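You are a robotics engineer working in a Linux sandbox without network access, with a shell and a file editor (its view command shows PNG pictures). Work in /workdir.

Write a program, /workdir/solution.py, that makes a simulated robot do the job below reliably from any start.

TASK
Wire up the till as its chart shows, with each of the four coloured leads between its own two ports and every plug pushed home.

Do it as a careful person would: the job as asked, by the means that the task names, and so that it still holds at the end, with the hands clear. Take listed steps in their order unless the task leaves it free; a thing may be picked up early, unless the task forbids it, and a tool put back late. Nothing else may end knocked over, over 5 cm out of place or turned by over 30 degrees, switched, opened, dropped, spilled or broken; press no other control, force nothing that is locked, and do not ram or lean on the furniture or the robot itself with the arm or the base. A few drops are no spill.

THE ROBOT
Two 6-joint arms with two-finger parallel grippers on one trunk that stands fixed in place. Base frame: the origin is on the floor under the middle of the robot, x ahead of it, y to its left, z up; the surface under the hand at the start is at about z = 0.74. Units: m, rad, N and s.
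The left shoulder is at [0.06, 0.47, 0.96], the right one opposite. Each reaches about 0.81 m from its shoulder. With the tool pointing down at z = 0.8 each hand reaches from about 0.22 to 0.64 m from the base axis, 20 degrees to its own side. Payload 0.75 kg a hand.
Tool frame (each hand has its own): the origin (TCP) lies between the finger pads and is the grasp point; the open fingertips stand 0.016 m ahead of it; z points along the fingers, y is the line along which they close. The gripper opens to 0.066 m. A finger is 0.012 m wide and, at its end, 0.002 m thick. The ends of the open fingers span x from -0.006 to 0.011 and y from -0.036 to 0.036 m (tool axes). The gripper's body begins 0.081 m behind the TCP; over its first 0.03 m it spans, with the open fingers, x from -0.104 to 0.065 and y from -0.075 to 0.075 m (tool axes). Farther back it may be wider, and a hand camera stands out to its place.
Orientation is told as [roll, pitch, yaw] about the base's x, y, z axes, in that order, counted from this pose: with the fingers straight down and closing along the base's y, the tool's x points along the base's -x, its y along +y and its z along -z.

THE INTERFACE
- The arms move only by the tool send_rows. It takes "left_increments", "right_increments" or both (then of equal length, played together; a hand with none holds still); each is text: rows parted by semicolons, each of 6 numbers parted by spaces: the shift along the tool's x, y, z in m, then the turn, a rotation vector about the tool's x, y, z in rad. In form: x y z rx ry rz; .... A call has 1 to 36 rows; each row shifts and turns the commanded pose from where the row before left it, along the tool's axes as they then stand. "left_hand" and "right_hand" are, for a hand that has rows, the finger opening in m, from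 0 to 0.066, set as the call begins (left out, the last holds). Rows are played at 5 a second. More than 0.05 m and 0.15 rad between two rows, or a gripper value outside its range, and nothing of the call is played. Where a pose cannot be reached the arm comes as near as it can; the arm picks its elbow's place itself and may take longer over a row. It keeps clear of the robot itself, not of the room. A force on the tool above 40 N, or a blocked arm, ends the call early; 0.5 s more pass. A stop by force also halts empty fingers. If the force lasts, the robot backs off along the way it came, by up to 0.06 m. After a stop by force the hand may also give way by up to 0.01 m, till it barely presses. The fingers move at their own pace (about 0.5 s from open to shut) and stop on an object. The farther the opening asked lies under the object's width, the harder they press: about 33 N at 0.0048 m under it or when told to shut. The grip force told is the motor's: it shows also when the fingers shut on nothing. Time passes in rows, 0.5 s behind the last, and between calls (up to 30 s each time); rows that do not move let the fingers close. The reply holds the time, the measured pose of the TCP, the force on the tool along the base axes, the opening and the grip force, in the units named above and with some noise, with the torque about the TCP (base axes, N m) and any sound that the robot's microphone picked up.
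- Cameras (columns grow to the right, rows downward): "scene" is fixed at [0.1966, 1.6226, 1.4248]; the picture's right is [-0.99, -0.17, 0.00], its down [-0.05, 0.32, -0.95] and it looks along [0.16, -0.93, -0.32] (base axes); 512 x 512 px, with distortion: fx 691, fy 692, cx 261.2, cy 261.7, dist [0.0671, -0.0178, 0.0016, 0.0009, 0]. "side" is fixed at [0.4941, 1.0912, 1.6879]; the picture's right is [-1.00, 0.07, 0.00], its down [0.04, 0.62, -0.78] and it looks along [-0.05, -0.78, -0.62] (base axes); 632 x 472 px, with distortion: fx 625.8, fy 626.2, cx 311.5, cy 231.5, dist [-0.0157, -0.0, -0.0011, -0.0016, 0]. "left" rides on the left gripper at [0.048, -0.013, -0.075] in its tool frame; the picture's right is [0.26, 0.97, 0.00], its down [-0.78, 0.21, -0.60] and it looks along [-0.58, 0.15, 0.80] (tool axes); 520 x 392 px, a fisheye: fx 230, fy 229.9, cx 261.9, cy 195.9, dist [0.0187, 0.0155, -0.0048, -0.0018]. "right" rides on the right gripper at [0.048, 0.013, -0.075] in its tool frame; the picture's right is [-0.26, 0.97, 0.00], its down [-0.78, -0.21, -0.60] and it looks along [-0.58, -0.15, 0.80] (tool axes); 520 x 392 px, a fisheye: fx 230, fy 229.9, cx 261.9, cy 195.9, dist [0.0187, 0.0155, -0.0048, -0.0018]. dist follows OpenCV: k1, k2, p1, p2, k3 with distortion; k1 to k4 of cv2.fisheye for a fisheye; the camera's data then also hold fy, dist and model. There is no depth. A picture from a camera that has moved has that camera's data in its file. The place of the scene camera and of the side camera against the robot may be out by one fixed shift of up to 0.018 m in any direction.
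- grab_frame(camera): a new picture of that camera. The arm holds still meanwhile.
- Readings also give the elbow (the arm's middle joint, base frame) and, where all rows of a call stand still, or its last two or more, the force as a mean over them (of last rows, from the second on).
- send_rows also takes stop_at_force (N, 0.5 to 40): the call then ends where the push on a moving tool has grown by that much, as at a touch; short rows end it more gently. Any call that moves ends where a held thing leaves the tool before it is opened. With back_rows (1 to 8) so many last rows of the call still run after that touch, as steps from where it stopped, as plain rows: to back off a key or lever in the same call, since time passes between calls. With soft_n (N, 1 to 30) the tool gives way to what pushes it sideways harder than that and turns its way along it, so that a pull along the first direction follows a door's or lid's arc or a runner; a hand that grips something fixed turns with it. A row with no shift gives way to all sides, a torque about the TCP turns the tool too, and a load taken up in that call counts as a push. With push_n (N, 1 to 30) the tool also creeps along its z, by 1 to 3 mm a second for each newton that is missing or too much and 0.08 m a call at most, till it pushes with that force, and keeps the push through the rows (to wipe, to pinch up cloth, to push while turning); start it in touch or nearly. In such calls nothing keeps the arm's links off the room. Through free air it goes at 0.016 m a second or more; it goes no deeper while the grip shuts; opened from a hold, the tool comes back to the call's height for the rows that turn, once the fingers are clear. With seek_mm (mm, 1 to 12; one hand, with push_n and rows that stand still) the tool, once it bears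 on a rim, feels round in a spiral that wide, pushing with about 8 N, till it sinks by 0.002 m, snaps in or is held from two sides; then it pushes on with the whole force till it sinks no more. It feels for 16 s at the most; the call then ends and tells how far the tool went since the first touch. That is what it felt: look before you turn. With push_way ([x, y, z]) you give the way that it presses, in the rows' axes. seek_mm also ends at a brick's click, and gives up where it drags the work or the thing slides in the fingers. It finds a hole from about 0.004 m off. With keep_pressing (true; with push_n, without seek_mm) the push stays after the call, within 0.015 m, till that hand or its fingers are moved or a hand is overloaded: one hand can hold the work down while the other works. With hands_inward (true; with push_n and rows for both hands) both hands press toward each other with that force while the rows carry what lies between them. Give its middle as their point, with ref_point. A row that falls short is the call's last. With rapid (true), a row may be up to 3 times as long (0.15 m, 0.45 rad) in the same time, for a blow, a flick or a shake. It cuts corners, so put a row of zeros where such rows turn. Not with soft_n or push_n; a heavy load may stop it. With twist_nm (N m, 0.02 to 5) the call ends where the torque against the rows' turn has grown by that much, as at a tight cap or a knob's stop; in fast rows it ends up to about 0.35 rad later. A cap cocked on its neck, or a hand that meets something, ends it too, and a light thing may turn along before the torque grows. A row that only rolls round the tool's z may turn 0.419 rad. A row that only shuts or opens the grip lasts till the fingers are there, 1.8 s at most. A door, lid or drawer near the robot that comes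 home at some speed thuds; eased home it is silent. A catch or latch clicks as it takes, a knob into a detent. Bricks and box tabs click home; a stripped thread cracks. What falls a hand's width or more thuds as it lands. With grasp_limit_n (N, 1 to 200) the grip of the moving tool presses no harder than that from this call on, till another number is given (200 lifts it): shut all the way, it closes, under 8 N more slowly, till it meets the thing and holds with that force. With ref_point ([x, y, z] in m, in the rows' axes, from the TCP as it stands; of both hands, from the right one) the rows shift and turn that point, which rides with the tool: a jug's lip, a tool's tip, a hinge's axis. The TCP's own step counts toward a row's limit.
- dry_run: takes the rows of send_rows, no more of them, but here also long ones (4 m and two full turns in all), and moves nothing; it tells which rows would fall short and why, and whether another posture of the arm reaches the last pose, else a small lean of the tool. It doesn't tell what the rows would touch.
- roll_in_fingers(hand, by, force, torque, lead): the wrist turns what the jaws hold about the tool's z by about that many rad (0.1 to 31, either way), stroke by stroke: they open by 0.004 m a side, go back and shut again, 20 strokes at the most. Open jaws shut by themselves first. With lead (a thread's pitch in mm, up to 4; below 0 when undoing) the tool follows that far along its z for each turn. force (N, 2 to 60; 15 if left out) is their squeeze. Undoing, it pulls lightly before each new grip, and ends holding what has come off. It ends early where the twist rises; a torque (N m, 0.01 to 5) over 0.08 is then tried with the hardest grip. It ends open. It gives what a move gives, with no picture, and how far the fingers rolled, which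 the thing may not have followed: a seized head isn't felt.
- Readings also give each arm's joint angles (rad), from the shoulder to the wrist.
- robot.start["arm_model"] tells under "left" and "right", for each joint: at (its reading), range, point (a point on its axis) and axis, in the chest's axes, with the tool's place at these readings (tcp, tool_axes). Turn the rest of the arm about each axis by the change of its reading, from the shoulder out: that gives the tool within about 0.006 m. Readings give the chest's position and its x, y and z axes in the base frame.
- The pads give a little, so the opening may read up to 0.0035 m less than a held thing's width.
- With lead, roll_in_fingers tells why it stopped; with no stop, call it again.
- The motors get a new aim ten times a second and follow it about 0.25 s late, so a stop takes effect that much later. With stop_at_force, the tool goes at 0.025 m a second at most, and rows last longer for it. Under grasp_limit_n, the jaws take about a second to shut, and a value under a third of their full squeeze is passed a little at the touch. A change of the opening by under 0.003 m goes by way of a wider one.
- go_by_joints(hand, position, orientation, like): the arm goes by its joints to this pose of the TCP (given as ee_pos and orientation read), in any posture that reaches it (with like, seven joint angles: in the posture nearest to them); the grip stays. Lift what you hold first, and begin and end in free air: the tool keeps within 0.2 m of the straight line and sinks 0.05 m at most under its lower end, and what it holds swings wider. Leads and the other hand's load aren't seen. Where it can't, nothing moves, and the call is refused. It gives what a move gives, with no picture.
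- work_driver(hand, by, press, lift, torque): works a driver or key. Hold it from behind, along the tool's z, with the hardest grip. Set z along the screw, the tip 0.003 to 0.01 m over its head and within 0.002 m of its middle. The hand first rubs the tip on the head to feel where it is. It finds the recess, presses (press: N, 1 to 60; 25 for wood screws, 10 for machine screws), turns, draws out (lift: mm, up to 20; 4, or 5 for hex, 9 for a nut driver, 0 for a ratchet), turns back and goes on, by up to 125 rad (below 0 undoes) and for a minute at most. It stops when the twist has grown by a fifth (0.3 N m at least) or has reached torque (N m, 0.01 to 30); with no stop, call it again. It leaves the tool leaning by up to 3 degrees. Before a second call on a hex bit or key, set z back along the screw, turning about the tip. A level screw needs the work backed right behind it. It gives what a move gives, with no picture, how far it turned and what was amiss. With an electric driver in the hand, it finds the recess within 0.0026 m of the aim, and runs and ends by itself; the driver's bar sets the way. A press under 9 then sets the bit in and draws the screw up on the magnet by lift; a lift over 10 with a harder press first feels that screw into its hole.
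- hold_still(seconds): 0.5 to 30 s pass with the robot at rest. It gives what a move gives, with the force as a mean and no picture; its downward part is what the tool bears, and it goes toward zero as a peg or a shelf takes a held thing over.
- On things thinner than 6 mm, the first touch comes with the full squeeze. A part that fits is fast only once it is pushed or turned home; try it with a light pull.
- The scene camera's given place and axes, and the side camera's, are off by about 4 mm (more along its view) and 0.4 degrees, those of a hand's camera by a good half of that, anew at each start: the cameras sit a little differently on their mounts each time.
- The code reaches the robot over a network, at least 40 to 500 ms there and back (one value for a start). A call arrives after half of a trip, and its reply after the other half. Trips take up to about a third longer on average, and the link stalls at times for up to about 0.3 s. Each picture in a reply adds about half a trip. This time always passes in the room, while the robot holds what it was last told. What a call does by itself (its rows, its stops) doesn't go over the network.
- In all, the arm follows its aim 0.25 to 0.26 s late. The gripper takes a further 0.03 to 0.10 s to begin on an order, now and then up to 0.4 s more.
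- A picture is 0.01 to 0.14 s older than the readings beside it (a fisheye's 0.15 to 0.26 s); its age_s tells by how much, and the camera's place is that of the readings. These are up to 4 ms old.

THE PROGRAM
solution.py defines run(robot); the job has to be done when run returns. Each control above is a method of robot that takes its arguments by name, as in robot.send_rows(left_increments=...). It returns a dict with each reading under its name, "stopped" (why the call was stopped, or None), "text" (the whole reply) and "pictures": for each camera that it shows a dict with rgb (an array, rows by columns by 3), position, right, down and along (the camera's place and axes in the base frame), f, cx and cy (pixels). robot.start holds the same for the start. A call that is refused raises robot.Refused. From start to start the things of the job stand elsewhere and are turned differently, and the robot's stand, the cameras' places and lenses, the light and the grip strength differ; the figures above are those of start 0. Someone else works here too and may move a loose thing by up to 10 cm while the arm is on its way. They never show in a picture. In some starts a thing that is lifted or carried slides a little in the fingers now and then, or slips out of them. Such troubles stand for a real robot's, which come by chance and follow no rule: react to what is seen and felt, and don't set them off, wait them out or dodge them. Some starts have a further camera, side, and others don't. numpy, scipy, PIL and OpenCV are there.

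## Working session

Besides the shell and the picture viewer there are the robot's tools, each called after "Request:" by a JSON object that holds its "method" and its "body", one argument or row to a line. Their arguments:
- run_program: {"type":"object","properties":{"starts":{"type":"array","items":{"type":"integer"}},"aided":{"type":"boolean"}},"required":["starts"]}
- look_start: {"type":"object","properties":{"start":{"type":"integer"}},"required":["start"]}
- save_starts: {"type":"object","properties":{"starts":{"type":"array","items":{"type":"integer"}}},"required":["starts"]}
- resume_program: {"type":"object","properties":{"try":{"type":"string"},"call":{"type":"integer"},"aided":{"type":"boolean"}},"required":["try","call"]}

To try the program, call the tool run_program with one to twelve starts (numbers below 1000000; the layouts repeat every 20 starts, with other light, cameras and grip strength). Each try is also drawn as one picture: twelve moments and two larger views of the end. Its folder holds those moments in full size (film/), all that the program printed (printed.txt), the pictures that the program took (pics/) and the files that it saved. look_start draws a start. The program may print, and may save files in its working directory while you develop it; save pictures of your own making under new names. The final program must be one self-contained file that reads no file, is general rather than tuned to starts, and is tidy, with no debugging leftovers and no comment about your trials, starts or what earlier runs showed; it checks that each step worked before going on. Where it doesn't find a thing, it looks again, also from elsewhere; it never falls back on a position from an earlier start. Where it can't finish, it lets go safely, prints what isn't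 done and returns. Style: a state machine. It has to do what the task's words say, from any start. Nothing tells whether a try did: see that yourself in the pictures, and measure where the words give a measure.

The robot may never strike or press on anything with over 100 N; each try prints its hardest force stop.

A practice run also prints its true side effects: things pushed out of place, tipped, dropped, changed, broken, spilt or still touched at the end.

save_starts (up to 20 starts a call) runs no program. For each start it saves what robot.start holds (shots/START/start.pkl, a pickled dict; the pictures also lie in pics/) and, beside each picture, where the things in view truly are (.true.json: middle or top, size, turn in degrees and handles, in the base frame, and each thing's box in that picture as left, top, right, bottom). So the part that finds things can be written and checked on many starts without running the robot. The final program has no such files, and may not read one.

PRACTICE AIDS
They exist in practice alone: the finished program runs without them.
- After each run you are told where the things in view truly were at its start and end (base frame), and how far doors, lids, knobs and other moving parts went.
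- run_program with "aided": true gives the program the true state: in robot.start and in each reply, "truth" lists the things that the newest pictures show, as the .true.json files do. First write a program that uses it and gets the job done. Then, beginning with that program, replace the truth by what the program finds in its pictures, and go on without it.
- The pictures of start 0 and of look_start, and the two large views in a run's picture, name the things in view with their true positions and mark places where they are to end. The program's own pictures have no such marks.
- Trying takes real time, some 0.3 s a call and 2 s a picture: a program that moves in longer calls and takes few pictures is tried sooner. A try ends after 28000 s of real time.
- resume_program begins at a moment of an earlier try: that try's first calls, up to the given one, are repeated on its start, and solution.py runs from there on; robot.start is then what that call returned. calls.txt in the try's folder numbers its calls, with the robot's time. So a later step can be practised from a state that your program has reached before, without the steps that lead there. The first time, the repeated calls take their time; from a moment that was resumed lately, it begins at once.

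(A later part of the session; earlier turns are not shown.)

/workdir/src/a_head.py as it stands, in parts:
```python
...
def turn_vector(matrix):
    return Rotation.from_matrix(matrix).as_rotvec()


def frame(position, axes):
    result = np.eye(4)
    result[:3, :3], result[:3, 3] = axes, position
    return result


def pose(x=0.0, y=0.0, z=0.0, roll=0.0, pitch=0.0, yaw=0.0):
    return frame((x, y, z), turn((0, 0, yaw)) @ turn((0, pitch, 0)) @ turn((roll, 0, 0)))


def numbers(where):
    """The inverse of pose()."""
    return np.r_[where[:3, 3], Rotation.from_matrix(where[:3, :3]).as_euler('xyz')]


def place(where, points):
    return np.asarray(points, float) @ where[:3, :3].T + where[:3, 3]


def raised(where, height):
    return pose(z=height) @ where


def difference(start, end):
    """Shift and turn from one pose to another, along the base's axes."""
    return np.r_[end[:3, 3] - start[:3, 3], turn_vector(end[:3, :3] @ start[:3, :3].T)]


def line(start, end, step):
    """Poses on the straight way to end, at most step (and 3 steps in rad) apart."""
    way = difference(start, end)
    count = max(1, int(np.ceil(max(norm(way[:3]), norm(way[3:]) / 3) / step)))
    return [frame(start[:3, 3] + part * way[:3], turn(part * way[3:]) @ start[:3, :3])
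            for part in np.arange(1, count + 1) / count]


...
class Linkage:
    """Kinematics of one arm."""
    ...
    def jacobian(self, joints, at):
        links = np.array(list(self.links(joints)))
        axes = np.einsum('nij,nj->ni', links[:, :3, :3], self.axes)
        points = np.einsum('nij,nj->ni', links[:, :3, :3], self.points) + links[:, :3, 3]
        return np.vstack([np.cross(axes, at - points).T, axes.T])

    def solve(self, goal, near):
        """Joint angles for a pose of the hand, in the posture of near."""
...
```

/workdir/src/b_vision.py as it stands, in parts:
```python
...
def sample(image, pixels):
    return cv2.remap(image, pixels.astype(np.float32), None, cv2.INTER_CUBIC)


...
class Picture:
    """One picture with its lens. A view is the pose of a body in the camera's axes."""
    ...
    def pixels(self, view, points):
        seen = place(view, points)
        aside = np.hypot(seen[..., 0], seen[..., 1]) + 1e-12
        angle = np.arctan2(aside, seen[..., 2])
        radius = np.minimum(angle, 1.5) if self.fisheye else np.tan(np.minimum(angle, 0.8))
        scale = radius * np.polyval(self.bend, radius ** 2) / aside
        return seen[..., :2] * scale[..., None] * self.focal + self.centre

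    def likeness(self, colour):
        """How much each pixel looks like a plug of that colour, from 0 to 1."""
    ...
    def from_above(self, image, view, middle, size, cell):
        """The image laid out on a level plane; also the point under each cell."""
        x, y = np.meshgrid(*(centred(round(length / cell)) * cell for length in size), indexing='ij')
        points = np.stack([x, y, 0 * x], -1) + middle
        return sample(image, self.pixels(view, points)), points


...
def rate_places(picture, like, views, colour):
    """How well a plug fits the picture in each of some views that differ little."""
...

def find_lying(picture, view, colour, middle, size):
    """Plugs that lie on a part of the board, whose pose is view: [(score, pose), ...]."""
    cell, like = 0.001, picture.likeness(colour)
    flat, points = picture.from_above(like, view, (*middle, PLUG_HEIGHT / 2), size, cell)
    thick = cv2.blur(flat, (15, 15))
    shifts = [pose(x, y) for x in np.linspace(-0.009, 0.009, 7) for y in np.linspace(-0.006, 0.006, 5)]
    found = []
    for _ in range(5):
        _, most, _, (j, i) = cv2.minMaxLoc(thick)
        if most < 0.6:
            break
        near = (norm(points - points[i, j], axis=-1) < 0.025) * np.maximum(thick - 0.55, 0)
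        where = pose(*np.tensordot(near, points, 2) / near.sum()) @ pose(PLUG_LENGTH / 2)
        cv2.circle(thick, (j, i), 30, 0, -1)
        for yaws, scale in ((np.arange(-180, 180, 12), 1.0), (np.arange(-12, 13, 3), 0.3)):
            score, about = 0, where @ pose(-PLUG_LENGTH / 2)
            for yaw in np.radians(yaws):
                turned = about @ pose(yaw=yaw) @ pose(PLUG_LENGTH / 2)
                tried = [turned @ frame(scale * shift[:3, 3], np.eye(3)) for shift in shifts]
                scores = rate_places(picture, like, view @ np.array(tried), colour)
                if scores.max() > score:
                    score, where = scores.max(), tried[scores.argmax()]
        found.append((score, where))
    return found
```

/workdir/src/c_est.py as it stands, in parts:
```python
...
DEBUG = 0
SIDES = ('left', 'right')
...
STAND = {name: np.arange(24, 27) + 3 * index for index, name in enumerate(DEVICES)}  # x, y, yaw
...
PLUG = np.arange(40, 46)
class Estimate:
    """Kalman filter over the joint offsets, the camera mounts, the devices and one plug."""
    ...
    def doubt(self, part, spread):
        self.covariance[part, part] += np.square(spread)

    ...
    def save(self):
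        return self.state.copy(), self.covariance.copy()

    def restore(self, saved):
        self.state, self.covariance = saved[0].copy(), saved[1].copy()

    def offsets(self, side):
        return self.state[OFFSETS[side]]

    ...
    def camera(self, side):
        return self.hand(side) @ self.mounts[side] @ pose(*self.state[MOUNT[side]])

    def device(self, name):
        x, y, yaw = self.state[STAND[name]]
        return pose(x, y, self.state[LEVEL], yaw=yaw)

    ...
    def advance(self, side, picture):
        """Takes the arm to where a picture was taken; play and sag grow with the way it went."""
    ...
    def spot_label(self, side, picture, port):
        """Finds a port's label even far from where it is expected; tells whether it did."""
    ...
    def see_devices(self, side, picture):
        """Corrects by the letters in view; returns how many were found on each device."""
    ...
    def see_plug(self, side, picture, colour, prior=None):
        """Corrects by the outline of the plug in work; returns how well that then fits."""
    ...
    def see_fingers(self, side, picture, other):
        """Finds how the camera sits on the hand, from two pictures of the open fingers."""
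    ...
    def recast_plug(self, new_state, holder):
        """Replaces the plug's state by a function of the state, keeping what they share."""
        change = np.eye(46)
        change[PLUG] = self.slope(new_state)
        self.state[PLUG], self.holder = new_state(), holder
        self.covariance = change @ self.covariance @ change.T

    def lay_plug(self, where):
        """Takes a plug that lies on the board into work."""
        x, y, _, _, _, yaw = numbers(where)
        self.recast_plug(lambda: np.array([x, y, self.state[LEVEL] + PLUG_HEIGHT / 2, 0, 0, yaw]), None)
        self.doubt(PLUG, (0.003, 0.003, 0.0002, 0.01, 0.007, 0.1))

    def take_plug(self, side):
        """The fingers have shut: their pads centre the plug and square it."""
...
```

View /workdir/v/a.png

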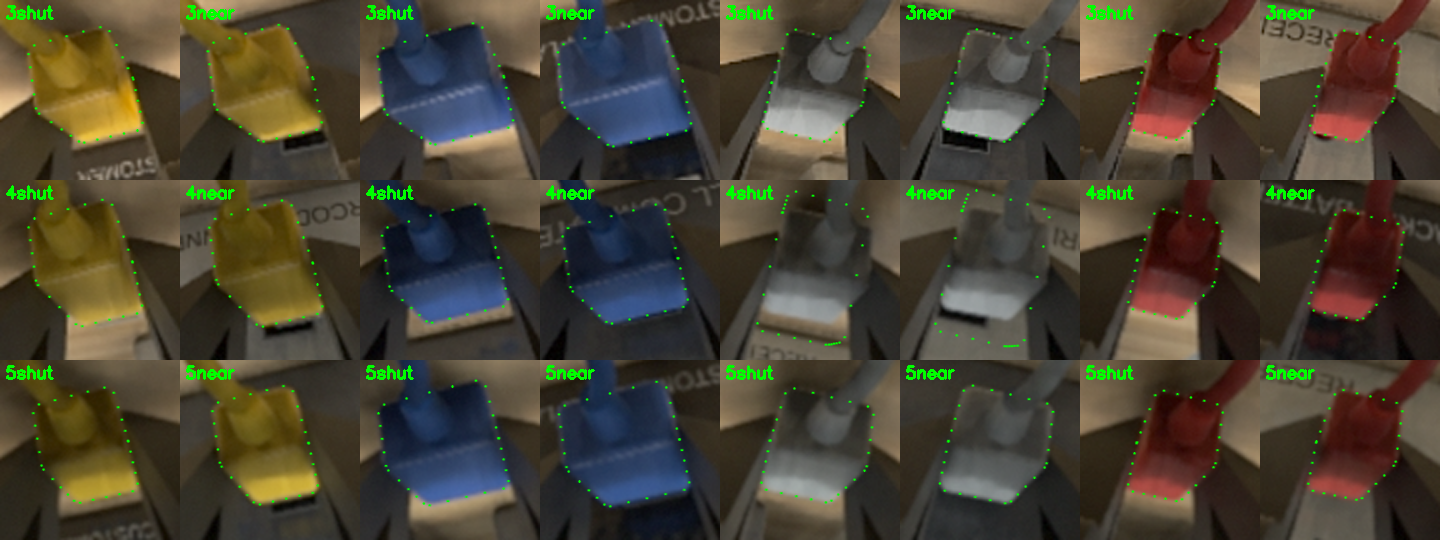

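```bash
cd /workdir && python - <<'EOF'
s=open('src/b_vision.py').read()
a=s.index("def find_lying")
s=s[:a]+'''def find_lying(picture, view, colour, middle, size):
    """Plugs that lie on a part of the board, whose pose is view: [(score, pose), ...]."""
    cell, like, half = 0.001, picture.likeness(colour), pose(PLUG_LENGTH / 2)
    flat, points = picture.from_above(like, view, (*middle, PLUG_HEIGHT / 2), size, cell)
    thick = cv2.blur(flat, (15, 15))
    blobs = thick - 0.6 * cv2.blur(flat, (61, 61))
    shifts = [(x, y) for x in np.linspace(-0.009, 0.009, 7) for y in np.linspace(-0.006, 0.006, 5)]
    lead = [[(-x, y, -0.003) for y in np.linspace(-0.012, 0.012, 13)] for x in (0.052, 0.06, 0.068)]
    found = []
    for _ in range(6):
        _, most, _, (j, i) = cv2.minMaxLoc(blobs)
        if most < 0.4:
            break
        near = (norm(points - points[i, j], axis=-1) < 0.025) * np.maximum(thick - 0.35, 0) ** 2
        where = pose(*np.tensordot(near, points, 2) / near.sum()) @ half
        cv2.circle(blobs, (j, i), 30, 0, -1)
        for yaws, scale in ((np.arange(-180, 180, 12), 1.0), (np.arange(-12, 13, 3), 0.3)):
            best, score, about = -1, 0, where @ inv(half)
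            for yaw in np.radians(yaws):
                turned = about @ pose(yaw=yaw) @ half
                tried = [turned @ frame((scale * x, scale * y, 0), np.eye(3)) for x, y in shifts]
                scores = rate_places(picture, like, view @ np.array(tried), colour)
                chosen = tried[scores.argmax()]
                behind = sample(like, picture.pixels(view @ chosen, lead)).max(1).mean()
                merit = scores.max() + 0.15 * behind + 0.02 * chosen[0, 0]
                if merit > best:
                    best, score, where = merit, scores.max(), chosen
        found.append((score, where))
    return found

'''
open('src/b_vision.py','w').write(s)
s=open('src/c_est.py').read()
s+='''    def follow_held(self, side, picture, colour):
        """Corrects the held plug, also if it has slid; returns how well its outline fits."""
        self.doubt(PLUG, (0.0001, 0.0001, 0.0001, 0.002, 0.006, 0.002))
        before = self.save()
        steady = self.see_plug(side, picture, colour)
        if steady > 0.85:
            return steady
        after = self.save()
        self.restore(before)
        own, half = pose(*self.state[PLUG]), pose(PLUG_LENGTH / 2)
        tried = [own @ inv(half) @ pose(x, 0, z, pitch=pitch) @ half
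                 for x in np.linspace(-0.009, 0.009, 7) for z in np.linspace(-0.008, 0.008, 21)
                 for pitch in np.linspace(-0.3, 0.3, 13)]
        views = inv(self.camera(side)) @ self.hand(side) @ np.array(tried)
        best = rate_places(picture, picture.likeness(colour), views, colour).argmax()
        self.state[PLUG] = numbers(tried[best])
        self.doubt(PLUG, (0.003, 0, 0.003, 0, 0.1, 0))
        slid = self.see_plug(side, picture, colour)
        if DEBUG: print('   steady %.2f slid %.2f'%(steady,slid), (self.state[PLUG]-after[0][PLUG])*1000)
        if slid > steady + 0.05:
            return slid
        self.restore(after)
        return steady

    def see_in_port(self, side, picture, port):
        """Looks for a plug in a port: how well it fits, and by how much it stands out."""
        gaps = np.arange(0, PLUGS[port.colour].tip, 0.001)
        views = inv(self.camera(side)) @ self.port(port) @ np.array([pose(-gap) for gap in gaps])
        gap = gaps[rate_places(picture, picture.likeness(port.colour), views, port.colour).argmax()]
        self.recast_plug(lambda: numbers(self.port(port) @ pose(-gap)), None)
        self.doubt(PLUG, (0.003, 0.0004, 0.0002, 0.02, 0.015, 0.02))
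        score = self.see_plug(side, picture, port.colour)
        return score, -(inv(self.port(port)) @ self.plug())[0, 3]

'''
open('src/c_est.py','w').write(s)
EOF
cat > src/d_arm.py <<'EOF'
# --------------------------------------------------------------------------------------- arms


class Setback(Exception):
    """A step did not work."""


class Arm:
    """Moves one arm, making up for the friction and the softness of its joints."""

    # By how much a joint's command leads it when it has come to rest, going up and going down.
    LEADS = np.array([[3, -3, 3, 2, 1, 2], [-3, -42, -14, -2, -4, -3]]) / 1000
    LEARNING = np.array([0.2, 0.6, 0.4, 0.15, 0.2, 0.15])
    NOT_WORTH_REVERSING = np.array([0.8, 6, 4, 3, 1.5, 5]) / 1000
    STIFFNESS = np.array([150, 300, 350, 90, 400, 20])  # N m / rad

    def __init__(self, robot, side):
        self.robot, self.side = robot, side
        self.linkage = Linkage(robot.start, side)
        self.leads, self.ways, self.heard = self.LEADS.copy(), np.ones(6), ''
        self.note(robot.start)
        self.command, self.aim = self.read(robot.start), self.joints
        self.park = pose(0.35, 0.4 if side == 'left' else -0.4, 1.02, pitch=-1.3)
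        self.park_joints = self.linkage.solve(self.park, (0.5, -0.5, 2.5, 0, -0.5, 0))

    def read(self, reply):
        return pose(*reply[self.side + '_ee_pos'], *reply[self.side + '_orientation'])

    def note(self, reply):
        near = np.array(reply[self.side + '_joint angles'])[REAL_JOINTS]
        self.joints = self.linkage.solve(self.read(reply), near)
        self.opening = reply[self.side + '_opening']
        self.force = np.array(reply[self.side + '_wrist_force'])
        self.heard += ''.join(text for text in reply['text'].splitlines() if text.startswith('heard'))

    def unfold(self):
        """Goes to the parking pose with the wrist bent upward, the posture for all the work."""
        where = numbers(self.park).tolist()
        reply = self.robot.go_by_joints(hand=self.side, position=where[:3], orientation=where[3:],
                                        like=np.insert(self.park_joints, 2, 0).tolist())
        self.note(reply)
        self.command = self.read(reply) if reply['stopped'] else self.park

    def reaches(self, goals):
        """Whether the hand gets through these poses, with room in its joints."""
        joints, last = self.park_joints, self.park
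        for goal in goals:
            for last in line(last, goal, 0.08):
                joints = self.linkage.solve(last, joints)
            room = np.minimum(joints - self.linkage.limits[:, 0], self.linkage.limits[:, 1] - joints)
            if norm(difference(self.linkage.hand(joints), goal)) > 1e-4 or room.min() < 0.1:
                return False
        return True

    def send(self, commands, opening=None):
        """Plays commanded poses, one a row, and sets the fingers."""
        rows = []
        for goal in commands:
            for command in line(self.command, goal, 0.045):
                step, self.command = inv(self.command) @ command, command
                row = np.r_[TOOL_AXES @ step[:3, 3], TOOL_AXES @ turn_vector(step[:3, :3])]
                rows.append(' '.join(f'{value:.7f}' for value in row))
        fingers = {} if opening is None else {self.side + '_hand': opening}
        for first in range(0, len(rows), 36):
            reply = self.robot.send_rows(
                **{self.side + '_increments': '; '.join(rows[first:first + 36])}, **fingers)
            self.note(reply)
            if reply['stopped'] or 'out of reach' in reply['text']:
                self.command = self.read(reply)
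                raise Setback(reply['stopped'] or 'a pose is out of reach')

    def set_fingers(self, opening):
        self.send([self.command] * 4, opening)

    def command_for(self, goal, offsets, point, force):
        """The command that takes the hand to goal and presses with force at a point of it.

        A joint that would have to cross its friction's dead band for a tiny step stays, and the
        others put the point in its place.
        """
        target = self.linkage.solve(goal, self.aim + offsets)
        slope = self.linkage.jacobian(target, place(goal, point))
        step = target - offsets - self.aim
        stays = (step * self.ways < 0) & (np.abs(step) < self.NOT_WORTH_REVERSING)
        if stays.any():
            weighted = slope / np.repeat([0.0003, 0.015], 3)[:, None]
            missing = weighted @ (step * stays)
            free = weighted * ~stays
            step = step * ~stays + np.linalg.solve(free.T @ free + 1e3 * np.eye(6), free.T @ missing)
        self.ways = np.where(step * self.ways < -2e-4, -self.ways, self.ways)
        self.aim = self.aim + step
        lead = np.where(self.ways > 0, *self.leads)
        return self.linkage.hand(self.aim + lead + slope[:3].T @ force / self.STIFFNESS)

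    def move(self, goals, offsets, point, opening=None):
        """Goes through free air by way of the goals, and learns the joints' leads."""
        self.aim = start = self.joints
        last, commands = self.linkage.hand(self.joints + offsets), []
        for goal in goals:
            path = line(last, goal, 0.03)
            if goal is goals[-1] and norm(difference(last, goal)[:3]) > 0.008:
                path[-1:] = line(([last] + path)[-2], goal, 0.012)
            commands += [self.command_for(step, offsets, point, np.zeros(3)) for step in path]
            last = goal
        self.send(commands + commands[-1:], opening)
        learning = self.LEARNING * (np.abs(self.aim - start) > 0.001) * (self.aim - self.joints)
        self.leads += learning * [self.ways > 0, self.ways < 0]
        self.leads = np.clip(self.leads, self.LEADS - 0.012, self.LEADS + 0.012)

    def press(self, steps, offsets, point):
        """Goes on from the last aim through (goal, force) steps, in touch with something."""
        commands = [self.command_for(goal, offsets, point, force) for goal, force in steps]
        self.send(commands + commands[-1:])

    def relax(self):
        """Stays where it is without pressing."""
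        self.send([self.linkage.hand(self.joints + self.leads.mean(0))] * 2)

EOF
cat > src/e_job.py <<'EOF'
# ------------------------------------------------------------------------------------ the job

WIDE, NARROW = 0.066, 0.04                      # finger openings
GRIP = pose(-0.021, 0, 0.0135, pitch=-0.733)    # the hand in the axes of the plug that it holds
OVERVIEW = pose(-0.135, 0, 0.083, pitch=-0.92)  # the hand in the axes of the port it looks at
FITS = 0.55                                     # the least score of a plug's outline
TRIES = 4                                       # for each port


class Job:
    """The state machine: each state is a method that returns the next one."""

    def __init__(self, robot):
        self.robot = robot
        self.arms = {side: Arm(robot, side) for side in SIDES}
        self.estimate = self.port = self.side = self.picked_at = None
        self.tries = dict.fromkeys(CHART, 0)
        self.done, self.calibrated = set(), set()

    def run(self):
        state = self.find_kit
        while state:
            try:
                state = state()
            except (Setback, self.robot.Refused) as trouble:
                print(f'{state.__name__}: {trouble}')
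                state = self.recover

    # -- helpers

    @property
    def arm(self):
        return self.arms[self.side]

    def move(self, *goals, opening=None):
        self.arm.move(goals, self.estimate.offsets(self.side), self.point(), opening)

    def point(self):
        """The point of the hand that has to be exact: the held plug's tip, else the TCP."""
        if not self.estimate.holder:
            return np.zeros(3)
        return place(pose(*self.estimate.state[PLUG]), (PLUGS[self.port.colour].tip, 0, 0))

    def hand(self):
        return self.estimate.hand(self.side)

    def tip(self):
        """Where the plug's tip is, in the port's axes."""
        return place(inv(self.estimate.port(self.port)) @ self.estimate.plug(),
                     (PLUGS[self.port.colour].tip, 0, 0))

    def hand_for(self, x, y=0.0, z=0.0):
        """The hand's pose that puts the held plug's tip there, square to the port."""
        plug = self.estimate.port(self.port) @ pose(x - PLUGS[self.port.colour].tip, y, z)
        return plug @ inv(pose(*self.estimate.state[PLUG]))

    def press(self, *steps):
        """Steps of (x, y, z of the tip, force into the port)."""
        inward = self.estimate.port(self.port)[:3, 0]
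        self.arm.press([(self.hand_for(*step[:3]), step[3] * inward) for step in steps],
                       self.estimate.offsets(self.side), self.point())

    def take_picture(self):
        picture = Picture(self.robot.grab_frame(camera=self.side)['pictures'][self.side])
        self.estimate.advance(self.side, picture)
        return picture

    def look(self):
        picture = self.take_picture()
        self.estimate.see_devices(self.side, picture)
        return picture

    def look_at_held(self):
        """Checks that the plug is still well held, and corrects where it is."""
        self.check_grip()
        if self.estimate.follow_held(self.side, self.look(), self.port.colour) < FITS - 0.1:
            raise Setback('the plug is not seen between the fingers')
        slid = numbers(GRIP @ pose(*self.estimate.state[PLUG]))
        if abs(slid[0]) > 0.007 or abs(slid[2]) > 0.008 or abs(slid[4]) > 0.2:
            raise Setback('the plug has slid too far in the fingers')

    def check_grip(self):
        if abs(self.arm.opening - PLUGS[self.port.colour].width + 0.001) > 0.0022:
            raise Setback(f'the fingers hold no plug (opening {self.arm.opening} m)')

    def use(self, side):
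        """Makes this the working hand; the other one gets out of its way."""
        if self.side not in (None, side):
            self.withdraw()
        self.side = side

    def withdraw(self):
        x, y, _ = self.hand()[:3, 3]
        self.move(pose(min(x, self.arm.park[0, 3]), y, 0.92, pitch=-1.1), self.arm.park, opening=WIDE)

    def side_for(self, goals):
        """The hand that reaches all these poses; the nearer one if both do."""
        middle = np.mean([goal[1, 3] for goal in goals]) + {'left': 0.02, 'right': -0.02, None: 0}[self.side]
        for side in SIDES if middle > 0 else SIDES[::-1]:
            if self.arms[side].reaches(goals):
                return side
        return None

    def overview(self, shift=(0, 0, 0)):
        """Looks at the port from afar; returns the picture, and whether its label was found."""
        self.move(self.estimate.port(self.port) @ pose(*shift) @ OVERVIEW, opening=WIDE)
        picture = self.take_picture()
        if self.side not in self.calibrated:
            self.estimate.see_fingers(self.side, picture, Picture(self.robot.start['pictures'][self.side]))
            self.calibrated.add(self.side)
        found = self.estimate.spot_label(self.side, picture, self.port)
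        if found:
            self.estimate.see_devices(self.side, picture)
        return picture, found

    def lying_plugs(self, picture, middle, size):
        """Poses of the plugs of the port's colour that lie around middle, in the device's axes."""
        board = self.estimate.device(self.port.device)
        found = find_lying(picture, inv(self.estimate.camera(self.side)) @ board,
                           self.port.colour, middle, size)
        if DEBUG: print('   lying', [(round(float(s),2), numbers(w)[[0,1,5]].round(3).tolist()) for s,w in found])
        return [board @ where for score, where in sorted(found, key=lambda f: -f[0]) if score > FITS]

    # -- states

    def find_kit(self):
        pictures = list(self.robot.start['pictures'].values())
        for attempt in range(3):
            found = [till[1:] for till in map(find_till, map(Picture, pictures)) if till[0] > 0.62]
            if found:
                self.estimate = Estimate(self.robot.start, self.arms, np.median(found, 0))
                return self.unfold_arms
            for side, arm in self.arms.items():
                arm.send([pose(0.03, 0.08 if side == 'left' else -0.08, 0.02) @ arm.command] * 2)
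            pictures = [self.robot.grab_frame(camera=name)['pictures'][name]
                        for name in self.robot.start['pictures']]
        print('The till was not found.')
        return self.report

    def unfold_arms(self):
        for arm in self.arms.values():
            arm.unfold()
        return self.next_port

    def next_port(self):
        waiting = [port for port in CHART if port not in self.done and self.tries[port] < TRIES]
        if not waiting:
            return self.park
        self.port = waiting[0]
        self.tries[self.port] += 1
        return self.find_port

    def find_port(self):
        for shift in ((0, 0, 0), (-0.04, 0.06, 0.01), (-0.04, -0.06, 0.01)):
            port = self.estimate.port(self.port)
            side = self.side_for([port @ pose(*shift) @ OVERVIEW, port @ GRIP])
            if side:
                self.use(side)
                self.picture, found = self.overview(shift)
                if found:
                    return self.find_plug
        raise Setback(f'the port {self.port.label} was not found')

    def find_plug(self):
        port, picture = self.port, self.picture
        if self.tries[port] > 1:
            score, gap = self.estimate.see_in_port(self.side, picture, port)
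            if score > FITS:
                return self.reach_for_plug
        other = next(p for p in CHART if p.colour == port.colour and p != port)
        wanted, plugs = 1 if other in self.done else 2, []
        for shift in (None, (-0.07, 0, 0.01), (-0.04, 0.13, 0.01), (-0.04, -0.13, 0.01)):
            if shift:
                if not self.arm.reaches([self.estimate.port(port) @ pose(*shift) @ OVERVIEW]):
                    continue
                picture, _ = self.overview(shift)
            for plug in self.lying_plugs(picture, (-0.115, port.y), (0.22, 0.6)):
                if all(norm(difference(plug, known)[:3]) > 0.025 for known in plugs):
                    plugs.append(plug)
            if len(plugs) >= wanted:
                break
        if not plugs:
            raise Setback(f'no {port.colour} plug was found')
        way = self.estimate.port(port)[1, 3] - self.estimate.port(other)[1, 3]
        self.estimate.lay_plug(max(plugs[:wanted], key=lambda plug: plug[1, 3] * way))
        self.estimate.see_plug(self.side, picture, port.colour)
        return self.reach_for_plug

    def reach_for_plug(self):
        colour, estimate = self.port.colour, self.estimate
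        side = self.side_for([estimate.plug() @ GRIP, estimate.port(self.port) @ GRIP])
        if side is None:
            raise Setback('no hand reaches the plug')
        if side != self.side:
            self.use(side)
            if not self.overview()[1]:
                raise Setback(f'the port {self.port.label} was not found')
        for _ in range(3):
            self.move(raised(estimate.plug() @ GRIP, 0.025), opening=NARROW)
            picture = self.look()
            estimate.doubt(PLUG, (0.002, 0.002, 0, 0, 0, 0.05))
            if estimate.see_plug(self.side, picture, colour) < FITS + 0.05:
                middle = inv(estimate.device(self.port.device)) @ estimate.plug()
                near = self.lying_plugs(picture, middle[:2, 3], (0.1, 0.1))
                if not near:
                    raise Setback('the plug is no longer where it was')
                estimate.lay_plug(near[0])
                estimate.see_plug(self.side, picture, colour)
            off = difference(self.hand(), estimate.plug() @ GRIP)
            if norm(off[:2]) < 0.006 and abs(off[5]) < 0.15:
                return self.grip
        raise Setback('the hand does not get over the plug')

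    def grip(self):
        estimate = self.estimate
        self.move(raised(estimate.plug() @ GRIP, 0.004), estimate.plug() @ GRIP)
        for _ in range(3):
            picture = self.look()
            estimate.doubt(PLUG, (0.0003, 0.0003, 0, 0, 0, 0.01))
            if estimate.see_plug(self.side, picture, self.port.colour) < FITS:
                raise Setback('the plug is not between the fingers')
            off = difference(self.hand(), estimate.plug() @ GRIP)
            if norm(off[:2]) < 0.003 and abs(off[2]) < 0.002:
                break
            self.move(estimate.plug() @ GRIP)
        self.picked_at = estimate.plug()
        self.arm.set_fingers(0.0)
        self.check_grip()
        estimate.take_plug(self.side)
        return self.carry

    def carry(self):
        x, y, _ = np.minimum(self.tip(), (-0.018, np.inf, np.inf))
        self.move(raised(self.hand(), 0.02), self.hand_for(x, y, 0.005))
        self.look_at_held()
        self.move(self.hand_for(-0.022, 0, 0.005), self.hand_for(-0.012, 0, 0.001))
        self.look_at_held()
        return self.line_up

    def line_up(self):
        self.move(self.hand_for(-0.005))
        self.look_at_held()
        for gap in (0.003, 0.002, 0.0015):
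            self.move(self.hand_for(-gap))
            if norm(self.tip()[1:]) < 0.0007:
                break
        return self.enter

    def enter(self):
        """Presses the tip lightly on the port's mouth and steers it until it sinks in."""
        aim = np.zeros(2)
        self.arm.heard = ''
        self.press((0, *aim, 0), (0.0005, *aim, 4), (0.001, *aim, 8), (0.002, *aim, 9))
        for guess in ((0, 0), (0, 0), (0, 1), (0, -1), (1, 0), (-1, 0), (0, 2), (0, -2)):
            if self.tip()[0] > 0.0035:
                return self.push_home
            self.look_at_held()
            if self.tip()[0] > 0.0035:
                return self.push_home
            self.press((0.001, *aim, 3))
            aim = np.clip(aim + np.array(guess) / 1000 - self.tip()[1:], -0.005, 0.005)
            self.press((0.001, *aim, 3), (0.001, *aim, 3), (0.002, *aim, 7), (0.002, *aim, 11))
        raise Setback('the tip does not go into the port')

    def push_home(self):
        length = PLUGS[self.port.colour].tip
        self.arm.aim = self.arm.joints
        depth, y, z = self.tip()
        self.press(*[(x, y, z, 10) for x in np.linspace(depth, length, 4)[1:]], (length, y, z, 14))
        for force in (18, 21, 24):
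            _, y, z = self.tip()
            self.press((length, y, z, force))
            if 'snap' in self.arm.heard:
                break
        return self.let_go

    def let_go(self):
        self.arm.relax()
        self.arm.set_fingers(NARROW)
        self.estimate.holder = None
        self.estimate.doubt(STAND[self.port.device], (0.0007, 0.0005, 0.005))
        self.move(self.hand() @ pose(z=0.02), self.hand() @ pose(-0.01, 0, 0.05))
        score, gap = self.estimate.see_in_port(self.side, self.look(), self.port)
        if DEBUG: print('   seat %.2f gap %.1f'%(score,gap*1000), self.arm.heard)
        if score < FITS - 0.1 or (gap > 0.0015 and 'snap' not in self.arm.heard) or gap > 0.003:
            raise Setback('the plug is not home')
        self.done.add(self.port)
        return self.next_port

    def recover(self):
        """Puts down what the hand holds, and gets the hand clear."""
        if self.side is None:
            return self.report
        try:
            if self.estimate.holder and 0.008 < self.arm.opening < 0.03:
                back = self.picked_at @ inv(pose(*self.estimate.state[PLUG]))
                self.move(self.hand() @ inv(GRIP) @ pose(-0.02) @ GRIP, raised(back, 0.03), raised(back, 0.002))
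        except Setback as trouble:
            print(f'recover: {trouble}')
        self.estimate.holder = None
        try:
            self.arm.set_fingers(NARROW)
            self.move(self.hand() @ pose(z=0.05))
        except Setback as trouble:
            print(f'recover: {trouble}')
        return self.next_port

    def park(self):
        self.withdraw()
        return self.report

    def report(self):
        for port in CHART:
            if port not in self.done:
                print(f'Not done: the {port.colour} plug for {port.label} on the {port.device.lower()}.')
        print(f'{len(self.done)} of {len(CHART)} plugs are home.')


def run(robot):
    Job(robot).run()
EOF
cat > build.sh <<'EOF'
cd /workdir; for f in a_head b_vision c_est d_arm e_job; do cat src/$f.py; done > sol.py
EOF
sh build.sh; cat > t3.py <<'EOF'
from sol import *
import pickle
np.set_printoptions(precision=2,suppress=True,linewidth=200)
class R: start=pickle.load(open('shots/0/start.pkl','rb'))
A={h:Arm(R,h) for h in SIDES}; print(A['left'].park_joints,A['right'].park_joints)
PY=[-.43,-.21,.065,-.155,.247,.123,.427,.303]
for bx,by in((.384,-.152),(.384,.065),(.484,-.152),(.484,.065),(.434,-.035),(.484,.015),(.484,-.07)):
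    o=''
    for port,py in zip(CHART,PY):
        P=pose(bx+.048,by-.015+DEVICES[port.device].y+port.y,.791); G=pose(bx+.048-.06,by+py,.756)
        side='left' if P[1,3]>0 else 'right'; a=A[side]; q=a.park_joints; last=a.park; Q=[]
        for g in(P@OVERVIEW,raised(G@GRIP,.025),G@GRIP,P@GRIP,P@GRIP@pose(-.01,0,.05)):
            for last in line(last,g,.03): q=a.linkage.solve(last,q); Q.append(q)
        Q=np.array(Q); ok=[int(A[h].reaches([P@OVERVIEW,G@GRIP,P@GRIP])) for h in SIDES]
        o+=' | %s %d%d q2>%.1f q3>%.1f q5 %.2f'%(side[0],*ok,Q[:,1].min(),Q[:,2].min(),np.abs(Q[:,4]).min())
    print(bx,by,o)
EOF
python t3.py
```

```text
[ 0.62 -0.64  2.79  1.23 -0.64 -0.97] [ 0.62 -0.64  2.79  1.23 -0.64 -0.97]
0.384 -0.152  | r 01 q2>-0.7 q3>2.6 q5 0.26 | r 01 q2>-0.6 q3>2.3 q5 0.50 | r 01 q2>-0.6 q3>1.8 q5 0.59 | r 01 q2>-0.6 q3>2.5 q5 0.39 | l 10 q2>-0.5 q3>1.5 q5 0.72 | r 01 q2>-0.5 q3>1.6 q5 0.72 | l 10 q2>-0.6 q3>2.2 q5 0.53 | l 10 q2>-0.5 q3>1.8 q5 0.65
0.384 0.065  | r 01 q2>-0.6 q3>2.4 q5 0.46 | r 01 q2>-0.5 q3>1.5 q5 0.66 | l 10 q2>-0.5 q3>1.5 q5 0.67 | r 01 q2>-0.6 q3>1.8 q5 0.59 | l 10 q2>-0.6 q3>2.3 q5 0.50 | l 10 q2>-0.6 q3>1.9 q5 0.62 | l 00 q2>-0.6 q3>2.6 q5 0.34 | l 10 q2>-0.6 q3>2.4 q5 0.45
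0.484 -0.152  | r 01 q2>-0.6 q3>2.2 q5 0.21 | r 01 q2>-0.5 q3>2.0 q5 0.37 | r 01 q2>-0.5 q3>1.6 q5 0.52 | r 01 q2>-0.5 q3>2.2 q5 0.24 | l 10 q2>-0.5 q3>1.2 q5 0.64 | r 01 q2>-0.5 q3>1.3 q5 0.68 | l 10 q2>-0.5 q3>1.9 q5 0.42 | l 10 q2>-0.5 q3>1.5 q5 0.56
0.484 0.065  | r 01 q2>-0.5 q3>2.1 q5 0.32 | r 01 q2>-0.5 q3>1.1 q5 0.57 | l 10 q2>-0.5 q3>1.2 q5 0.59 | r 01 q2>-0.5 q3>1.6 q5 0.51 | l 10 q2>-0.5 q3>2.0 q5 0.38 | l 10 q2>-0.5 q3>1.6 q5 0.52 | l 10 q2>-0.6 q3>2.2 q5 0.20 | l 10 q2>-0.5 q3>2.1 q5 0.30
0.434 -0.035  | r 01 q2>-0.6 q3>2.4 q5 0.30 | r 01 q2>-0.5 q3>1.8 q5 0.52 | r 01 q2>-0.5 q3>1.1 q5 0.76 | r 01 q2>-0.5 q3>2.1 q5 0.42 | l 10 q2>-0.5 q3>1.8 q5 0.54 | l 10 q2>-0.5 q3>1.3 q5 0.68 | l 10 q2>-0.6 q3>2.3 q5 0.36 | l 10 q2>-0.5 q3>2.1 q5 0.47
0.484 0.015  | r 01 q2>-0.5 q3>2.2 q5 0.27 | r 01 q2>-0.5 q3>1.4 q5 0.51 | r 10 q2>-0.5 q3>-0.7 q5 0.75 | r 01 q2>-0.5 q3>1.8 q5 0.43 | l 10 q2>-0.5 q3>1.8 q5 0.44 | l 10 q2>-0.5 q3>1.4 q5 0.58 | l 10 q2>-0.5 q3>2.2 q5 0.24 | l 10 q2>-0.5 q3>2.0 q5 0.36
0.484 -0.07  | r 01 q2>-0.6 q3>2.2 q5 0.20 | r 01 q2>-0.5 q3>1.7 q5 0.43 | r 01 q2>-0.5 q3>1.2 q5 0.68 | r 01 q2>-0.5 q3>2.1 q5 0.32 | l 10 q2>-0.5 q3>1.5 q5 0.53 | r 10 q2>-0.5 q3>0.7 q5 0.75 | l 10 q2>-0.5 q3>2.1 q5 0.32 | l 10 q2>-0.5 q3>1.8 q5 0.47
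```

```bash
cd /workdir; ls; cat build.sh; wc -l src/*.py; cat src/a_head.py
```

```text
__pycache__
an1.py
an2.py
an3.py
an4.py
an5.py
an6.py
an7.py
ba.pkl
ba.py
build.sh
cam0.py
dv.py
e1.py
e2.py
e3.py
e4.py
e5.py
e6.py
e7.py
e8.py
font0.py
kin.py
lag.pkl
lib0.py
lib1.py
mont.py
pics
runs
shots
sol.py
solution.py
src
start0
t1.py
t2.py
t3.py
trk0.py
v
cd /workdir; for f in a_head b_vision c_est d_arm e_job; do cat src/$f.py; done > sol.py
  154 src/a_head.py
  355 src/b_vision.py
  222 src/c_est.py
  118 src/d_arm.py
  320 src/e_job.py
 1169 total
"""Wires up the till: each of the four leads goes between the two ports that the chart gives it.

The arms' readings are some millimetres and degrees out, and a port forgives about one
millimetre. So one Kalman filter holds the joints' offsets, the hand cameras' mounts, the place
of each device and the place of the plug in work, and each picture corrects it: the printed
letters tell where the devices are, the plug's outline tells where its tip is. A state machine
(Job) fetches one plug after the other, feels its tip into the port and pushes it home.

Units are m, rad and N. Poses are 4 x 4 matrices, with these axes:
  hand    at the TCP, the fingers along -z, closing along y (the base's axes with the tool down)
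  device  at the foot of its front face, x into it, z up; a port has the same axes at its mouth
  plug    at the middle of its body's front, x along the metal tip, z up
"""
from collections import namedtuple
from copy import copy
from functools import lru_cache, partial

import cv2
import numpy as np
from numpy.linalg import inv, norm
from scipy.spatial.transform import Rotation

# ------------------------------------------------------------------------------------ the kit

Device = namedtuple('Device', 'y ink name_height')  # ink: 1 for light letters, -1 for dark ones
Port = namedtuple('Port', 'colour device label y label_height')
Plug = namedtuple('Plug', 'width tip')

TILL = 'TILL COMPUTER'
DEVICES = {  # y: about where it stands in the row, counted from the till
    'BACKUP BATTERY': Device(0.39, 1, 0.00566),
    'RECEIPT PRINTER': Device(0.24, -1, 0.00570),
    TILL: Device(0.0, 1, 0.00635),
    'CUSTOMER DISPLAY': Device(-0.22, 1, 0.00501),
    'BARCODE SCANNER': Device(-0.355, -1, 0.00498),
}
CHART = [  # in the order of work: a lead's shorter way first, so that its other plug turns least
    Port('yellow', 'BARCODE SCANNER', 'DATA', 0.0, 0.01166),
    Port('yellow', TILL, 'SCANNER', -0.085, 0.00757),
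    Port('blue', TILL, 'DISPLAY', 0.0, 0.00884),
    Port('blue', 'CUSTOMER DISPLAY', 'VIDEO', 0.0, 0.01129),
    Port('grey', 'RECEIPT PRINTER', 'DATA', -0.036, 0.01166),
    Port('grey', TILL, 'PRINTER', 0.085, 0.00855),
    Port('red', 'BACKUP BATTERY', '24 V OUT', 0.0, 0.00842),
    Port('red', 'RECEIPT PRINTER', '24 V IN', 0.036, 0.01130),
]
PLUGS = {'red': Plug(0.014, 0.010), 'grey': Plug(0.018, 0.009),
         'blue': Plug(0.021, 0.009), 'yellow': Plug(0.016, 0.013)}
PLUG_LENGTH, PLUG_HEIGHT, PLUG_ROUNDING = 0.030, 0.014, 0.0015
BOARD_LEVEL = 0.749                                     # the table's height and the board on it
PORT_Z, LABEL_Z, NAME_Z = 0.042, 0.0642, 0.0132         # over the board
KEYS = ['blue'] * 4 + ['grey'] * 4 + ['yellow'] * 3 + ['red', 'green']  # the till's key columns
KEY_PITCH, KEYS_DEPTH, KEYS_MIDDLE = 0.0192, 0.085, (0.055, 0.0, 0.098)
CHROMA = {'blue': (-0.33, -0.1), 'grey': (0.0, 0.0), 'yellow': (0.4, 0.17),
          'red': (0.38, -0.35), 'green': (-0.08, 0.45)}

# ----------------------------------------------------------------------------------- geometry


def turn(vector):
    return cv2.Rodrigues(np.asarray(vector, float))[0]


def turn_vector(matrix):
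    return Rotation.from_matrix(matrix).as_rotvec()


def frame(position, axes):
    result = np.eye(4)
    result[:3, :3], result[:3, 3] = axes, position
    return result


def pose(x=0.0, y=0.0, z=0.0, roll=0.0, pitch=0.0, yaw=0.0):
    return frame((x, y, z), turn((0, 0, yaw)) @ turn((0, pitch, 0)) @ turn((roll, 0, 0)))


def numbers(where):
    """The inverse of pose()."""
    return np.r_[where[:3, 3], Rotation.from_matrix(where[:3, :3]).as_euler('xyz')]


def place(where, points):
    return np.asarray(points, float) @ where[:3, :3].T + where[:3, 3]


def raised(where, height):
    return pose(z=height) @ where


def difference(start, end):
    """Shift and turn from one pose to another, along the base's axes."""
    return np.r_[end[:3, 3] - start[:3, 3], turn_vector(end[:3, :3] @ start[:3, :3].T)]


def line(start, end, step):
    """Poses on the straight way to end, at most step (and 3 steps in rad) apart."""
    way = difference(start, end)
    count = max(1, int(np.ceil(max(norm(way[:3]), norm(way[3:]) / 3) / step)))
    return [frame(start[:3, 3] + part * way[:3], turn(part * way[3:]) @ start[:3, :3])
            for part in np.arange(1, count + 1) / count]


def square_axes(columns):
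    u, _, v = np.linalg.svd(np.transpose(columns))
    return u @ v


TOOL_AXES = np.diag([-1.0, 1.0, -1.0])  # the interface's tool axes in the hand's axes
REAL_JOINTS = [0, 1, 3, 4, 5, 6]        # the third of the seven readings is always zero


class Linkage:
    """Kinematics of one arm."""

    def __init__(self, start, side):
        model = start['arm_model'][side]
        chest = frame(start['chest position'], square_axes(start['chest axes']))
        self.zero = np.array(model['at'])[REAL_JOINTS]
        self.limits = np.array(model['range'])[REAL_JOINTS]
        self.points = place(chest, np.array(model['point'])[REAL_JOINTS])
        axes = np.array(model['axis'])[REAL_JOINTS] @ chest[:3, :3].T
        self.axes = axes / norm(axes, axis=1, keepdims=True)
        self.end = chest @ frame(model['tcp'], square_axes(model['tool_axes']) @ TOOL_AXES)

    def links(self, joints):
        link = np.eye(4)
        for angle, point, axis in zip(joints - self.zero, self.points, self.axes):
            axes = turn(angle * axis)
            link = link @ frame(point - axes @ point, axes)
            yield link

    def hand(self, joints):
        return list(self.links(joints))[-1] @ self.end

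    def jacobian(self, joints, at):
        links = np.array(list(self.links(joints)))
        axes = np.einsum('nij,nj->ni', links[:, :3, :3], self.axes)
        points = np.einsum('nij,nj->ni', links[:, :3, :3], self.points) + links[:, :3, 3]
        return np.vstack([np.cross(axes, at - points).T, axes.T])

    def solve(self, goal, near):
        """Joint angles for a pose of the hand, in the posture of near."""
        joints = np.array(near, float)
        for _ in range(50):
            hand = self.hand(joints)
            error = difference(hand, goal)
            if np.abs(error).max() < 1e-6:
                break
            slope = self.jacobian(joints, hand[:3, 3])
            step = np.linalg.solve(slope.T @ slope + 1e-6 * np.eye(6), slope.T @ error)
            joints += step * min(1.0, 0.3 / np.abs(step).max())
        return joints
```

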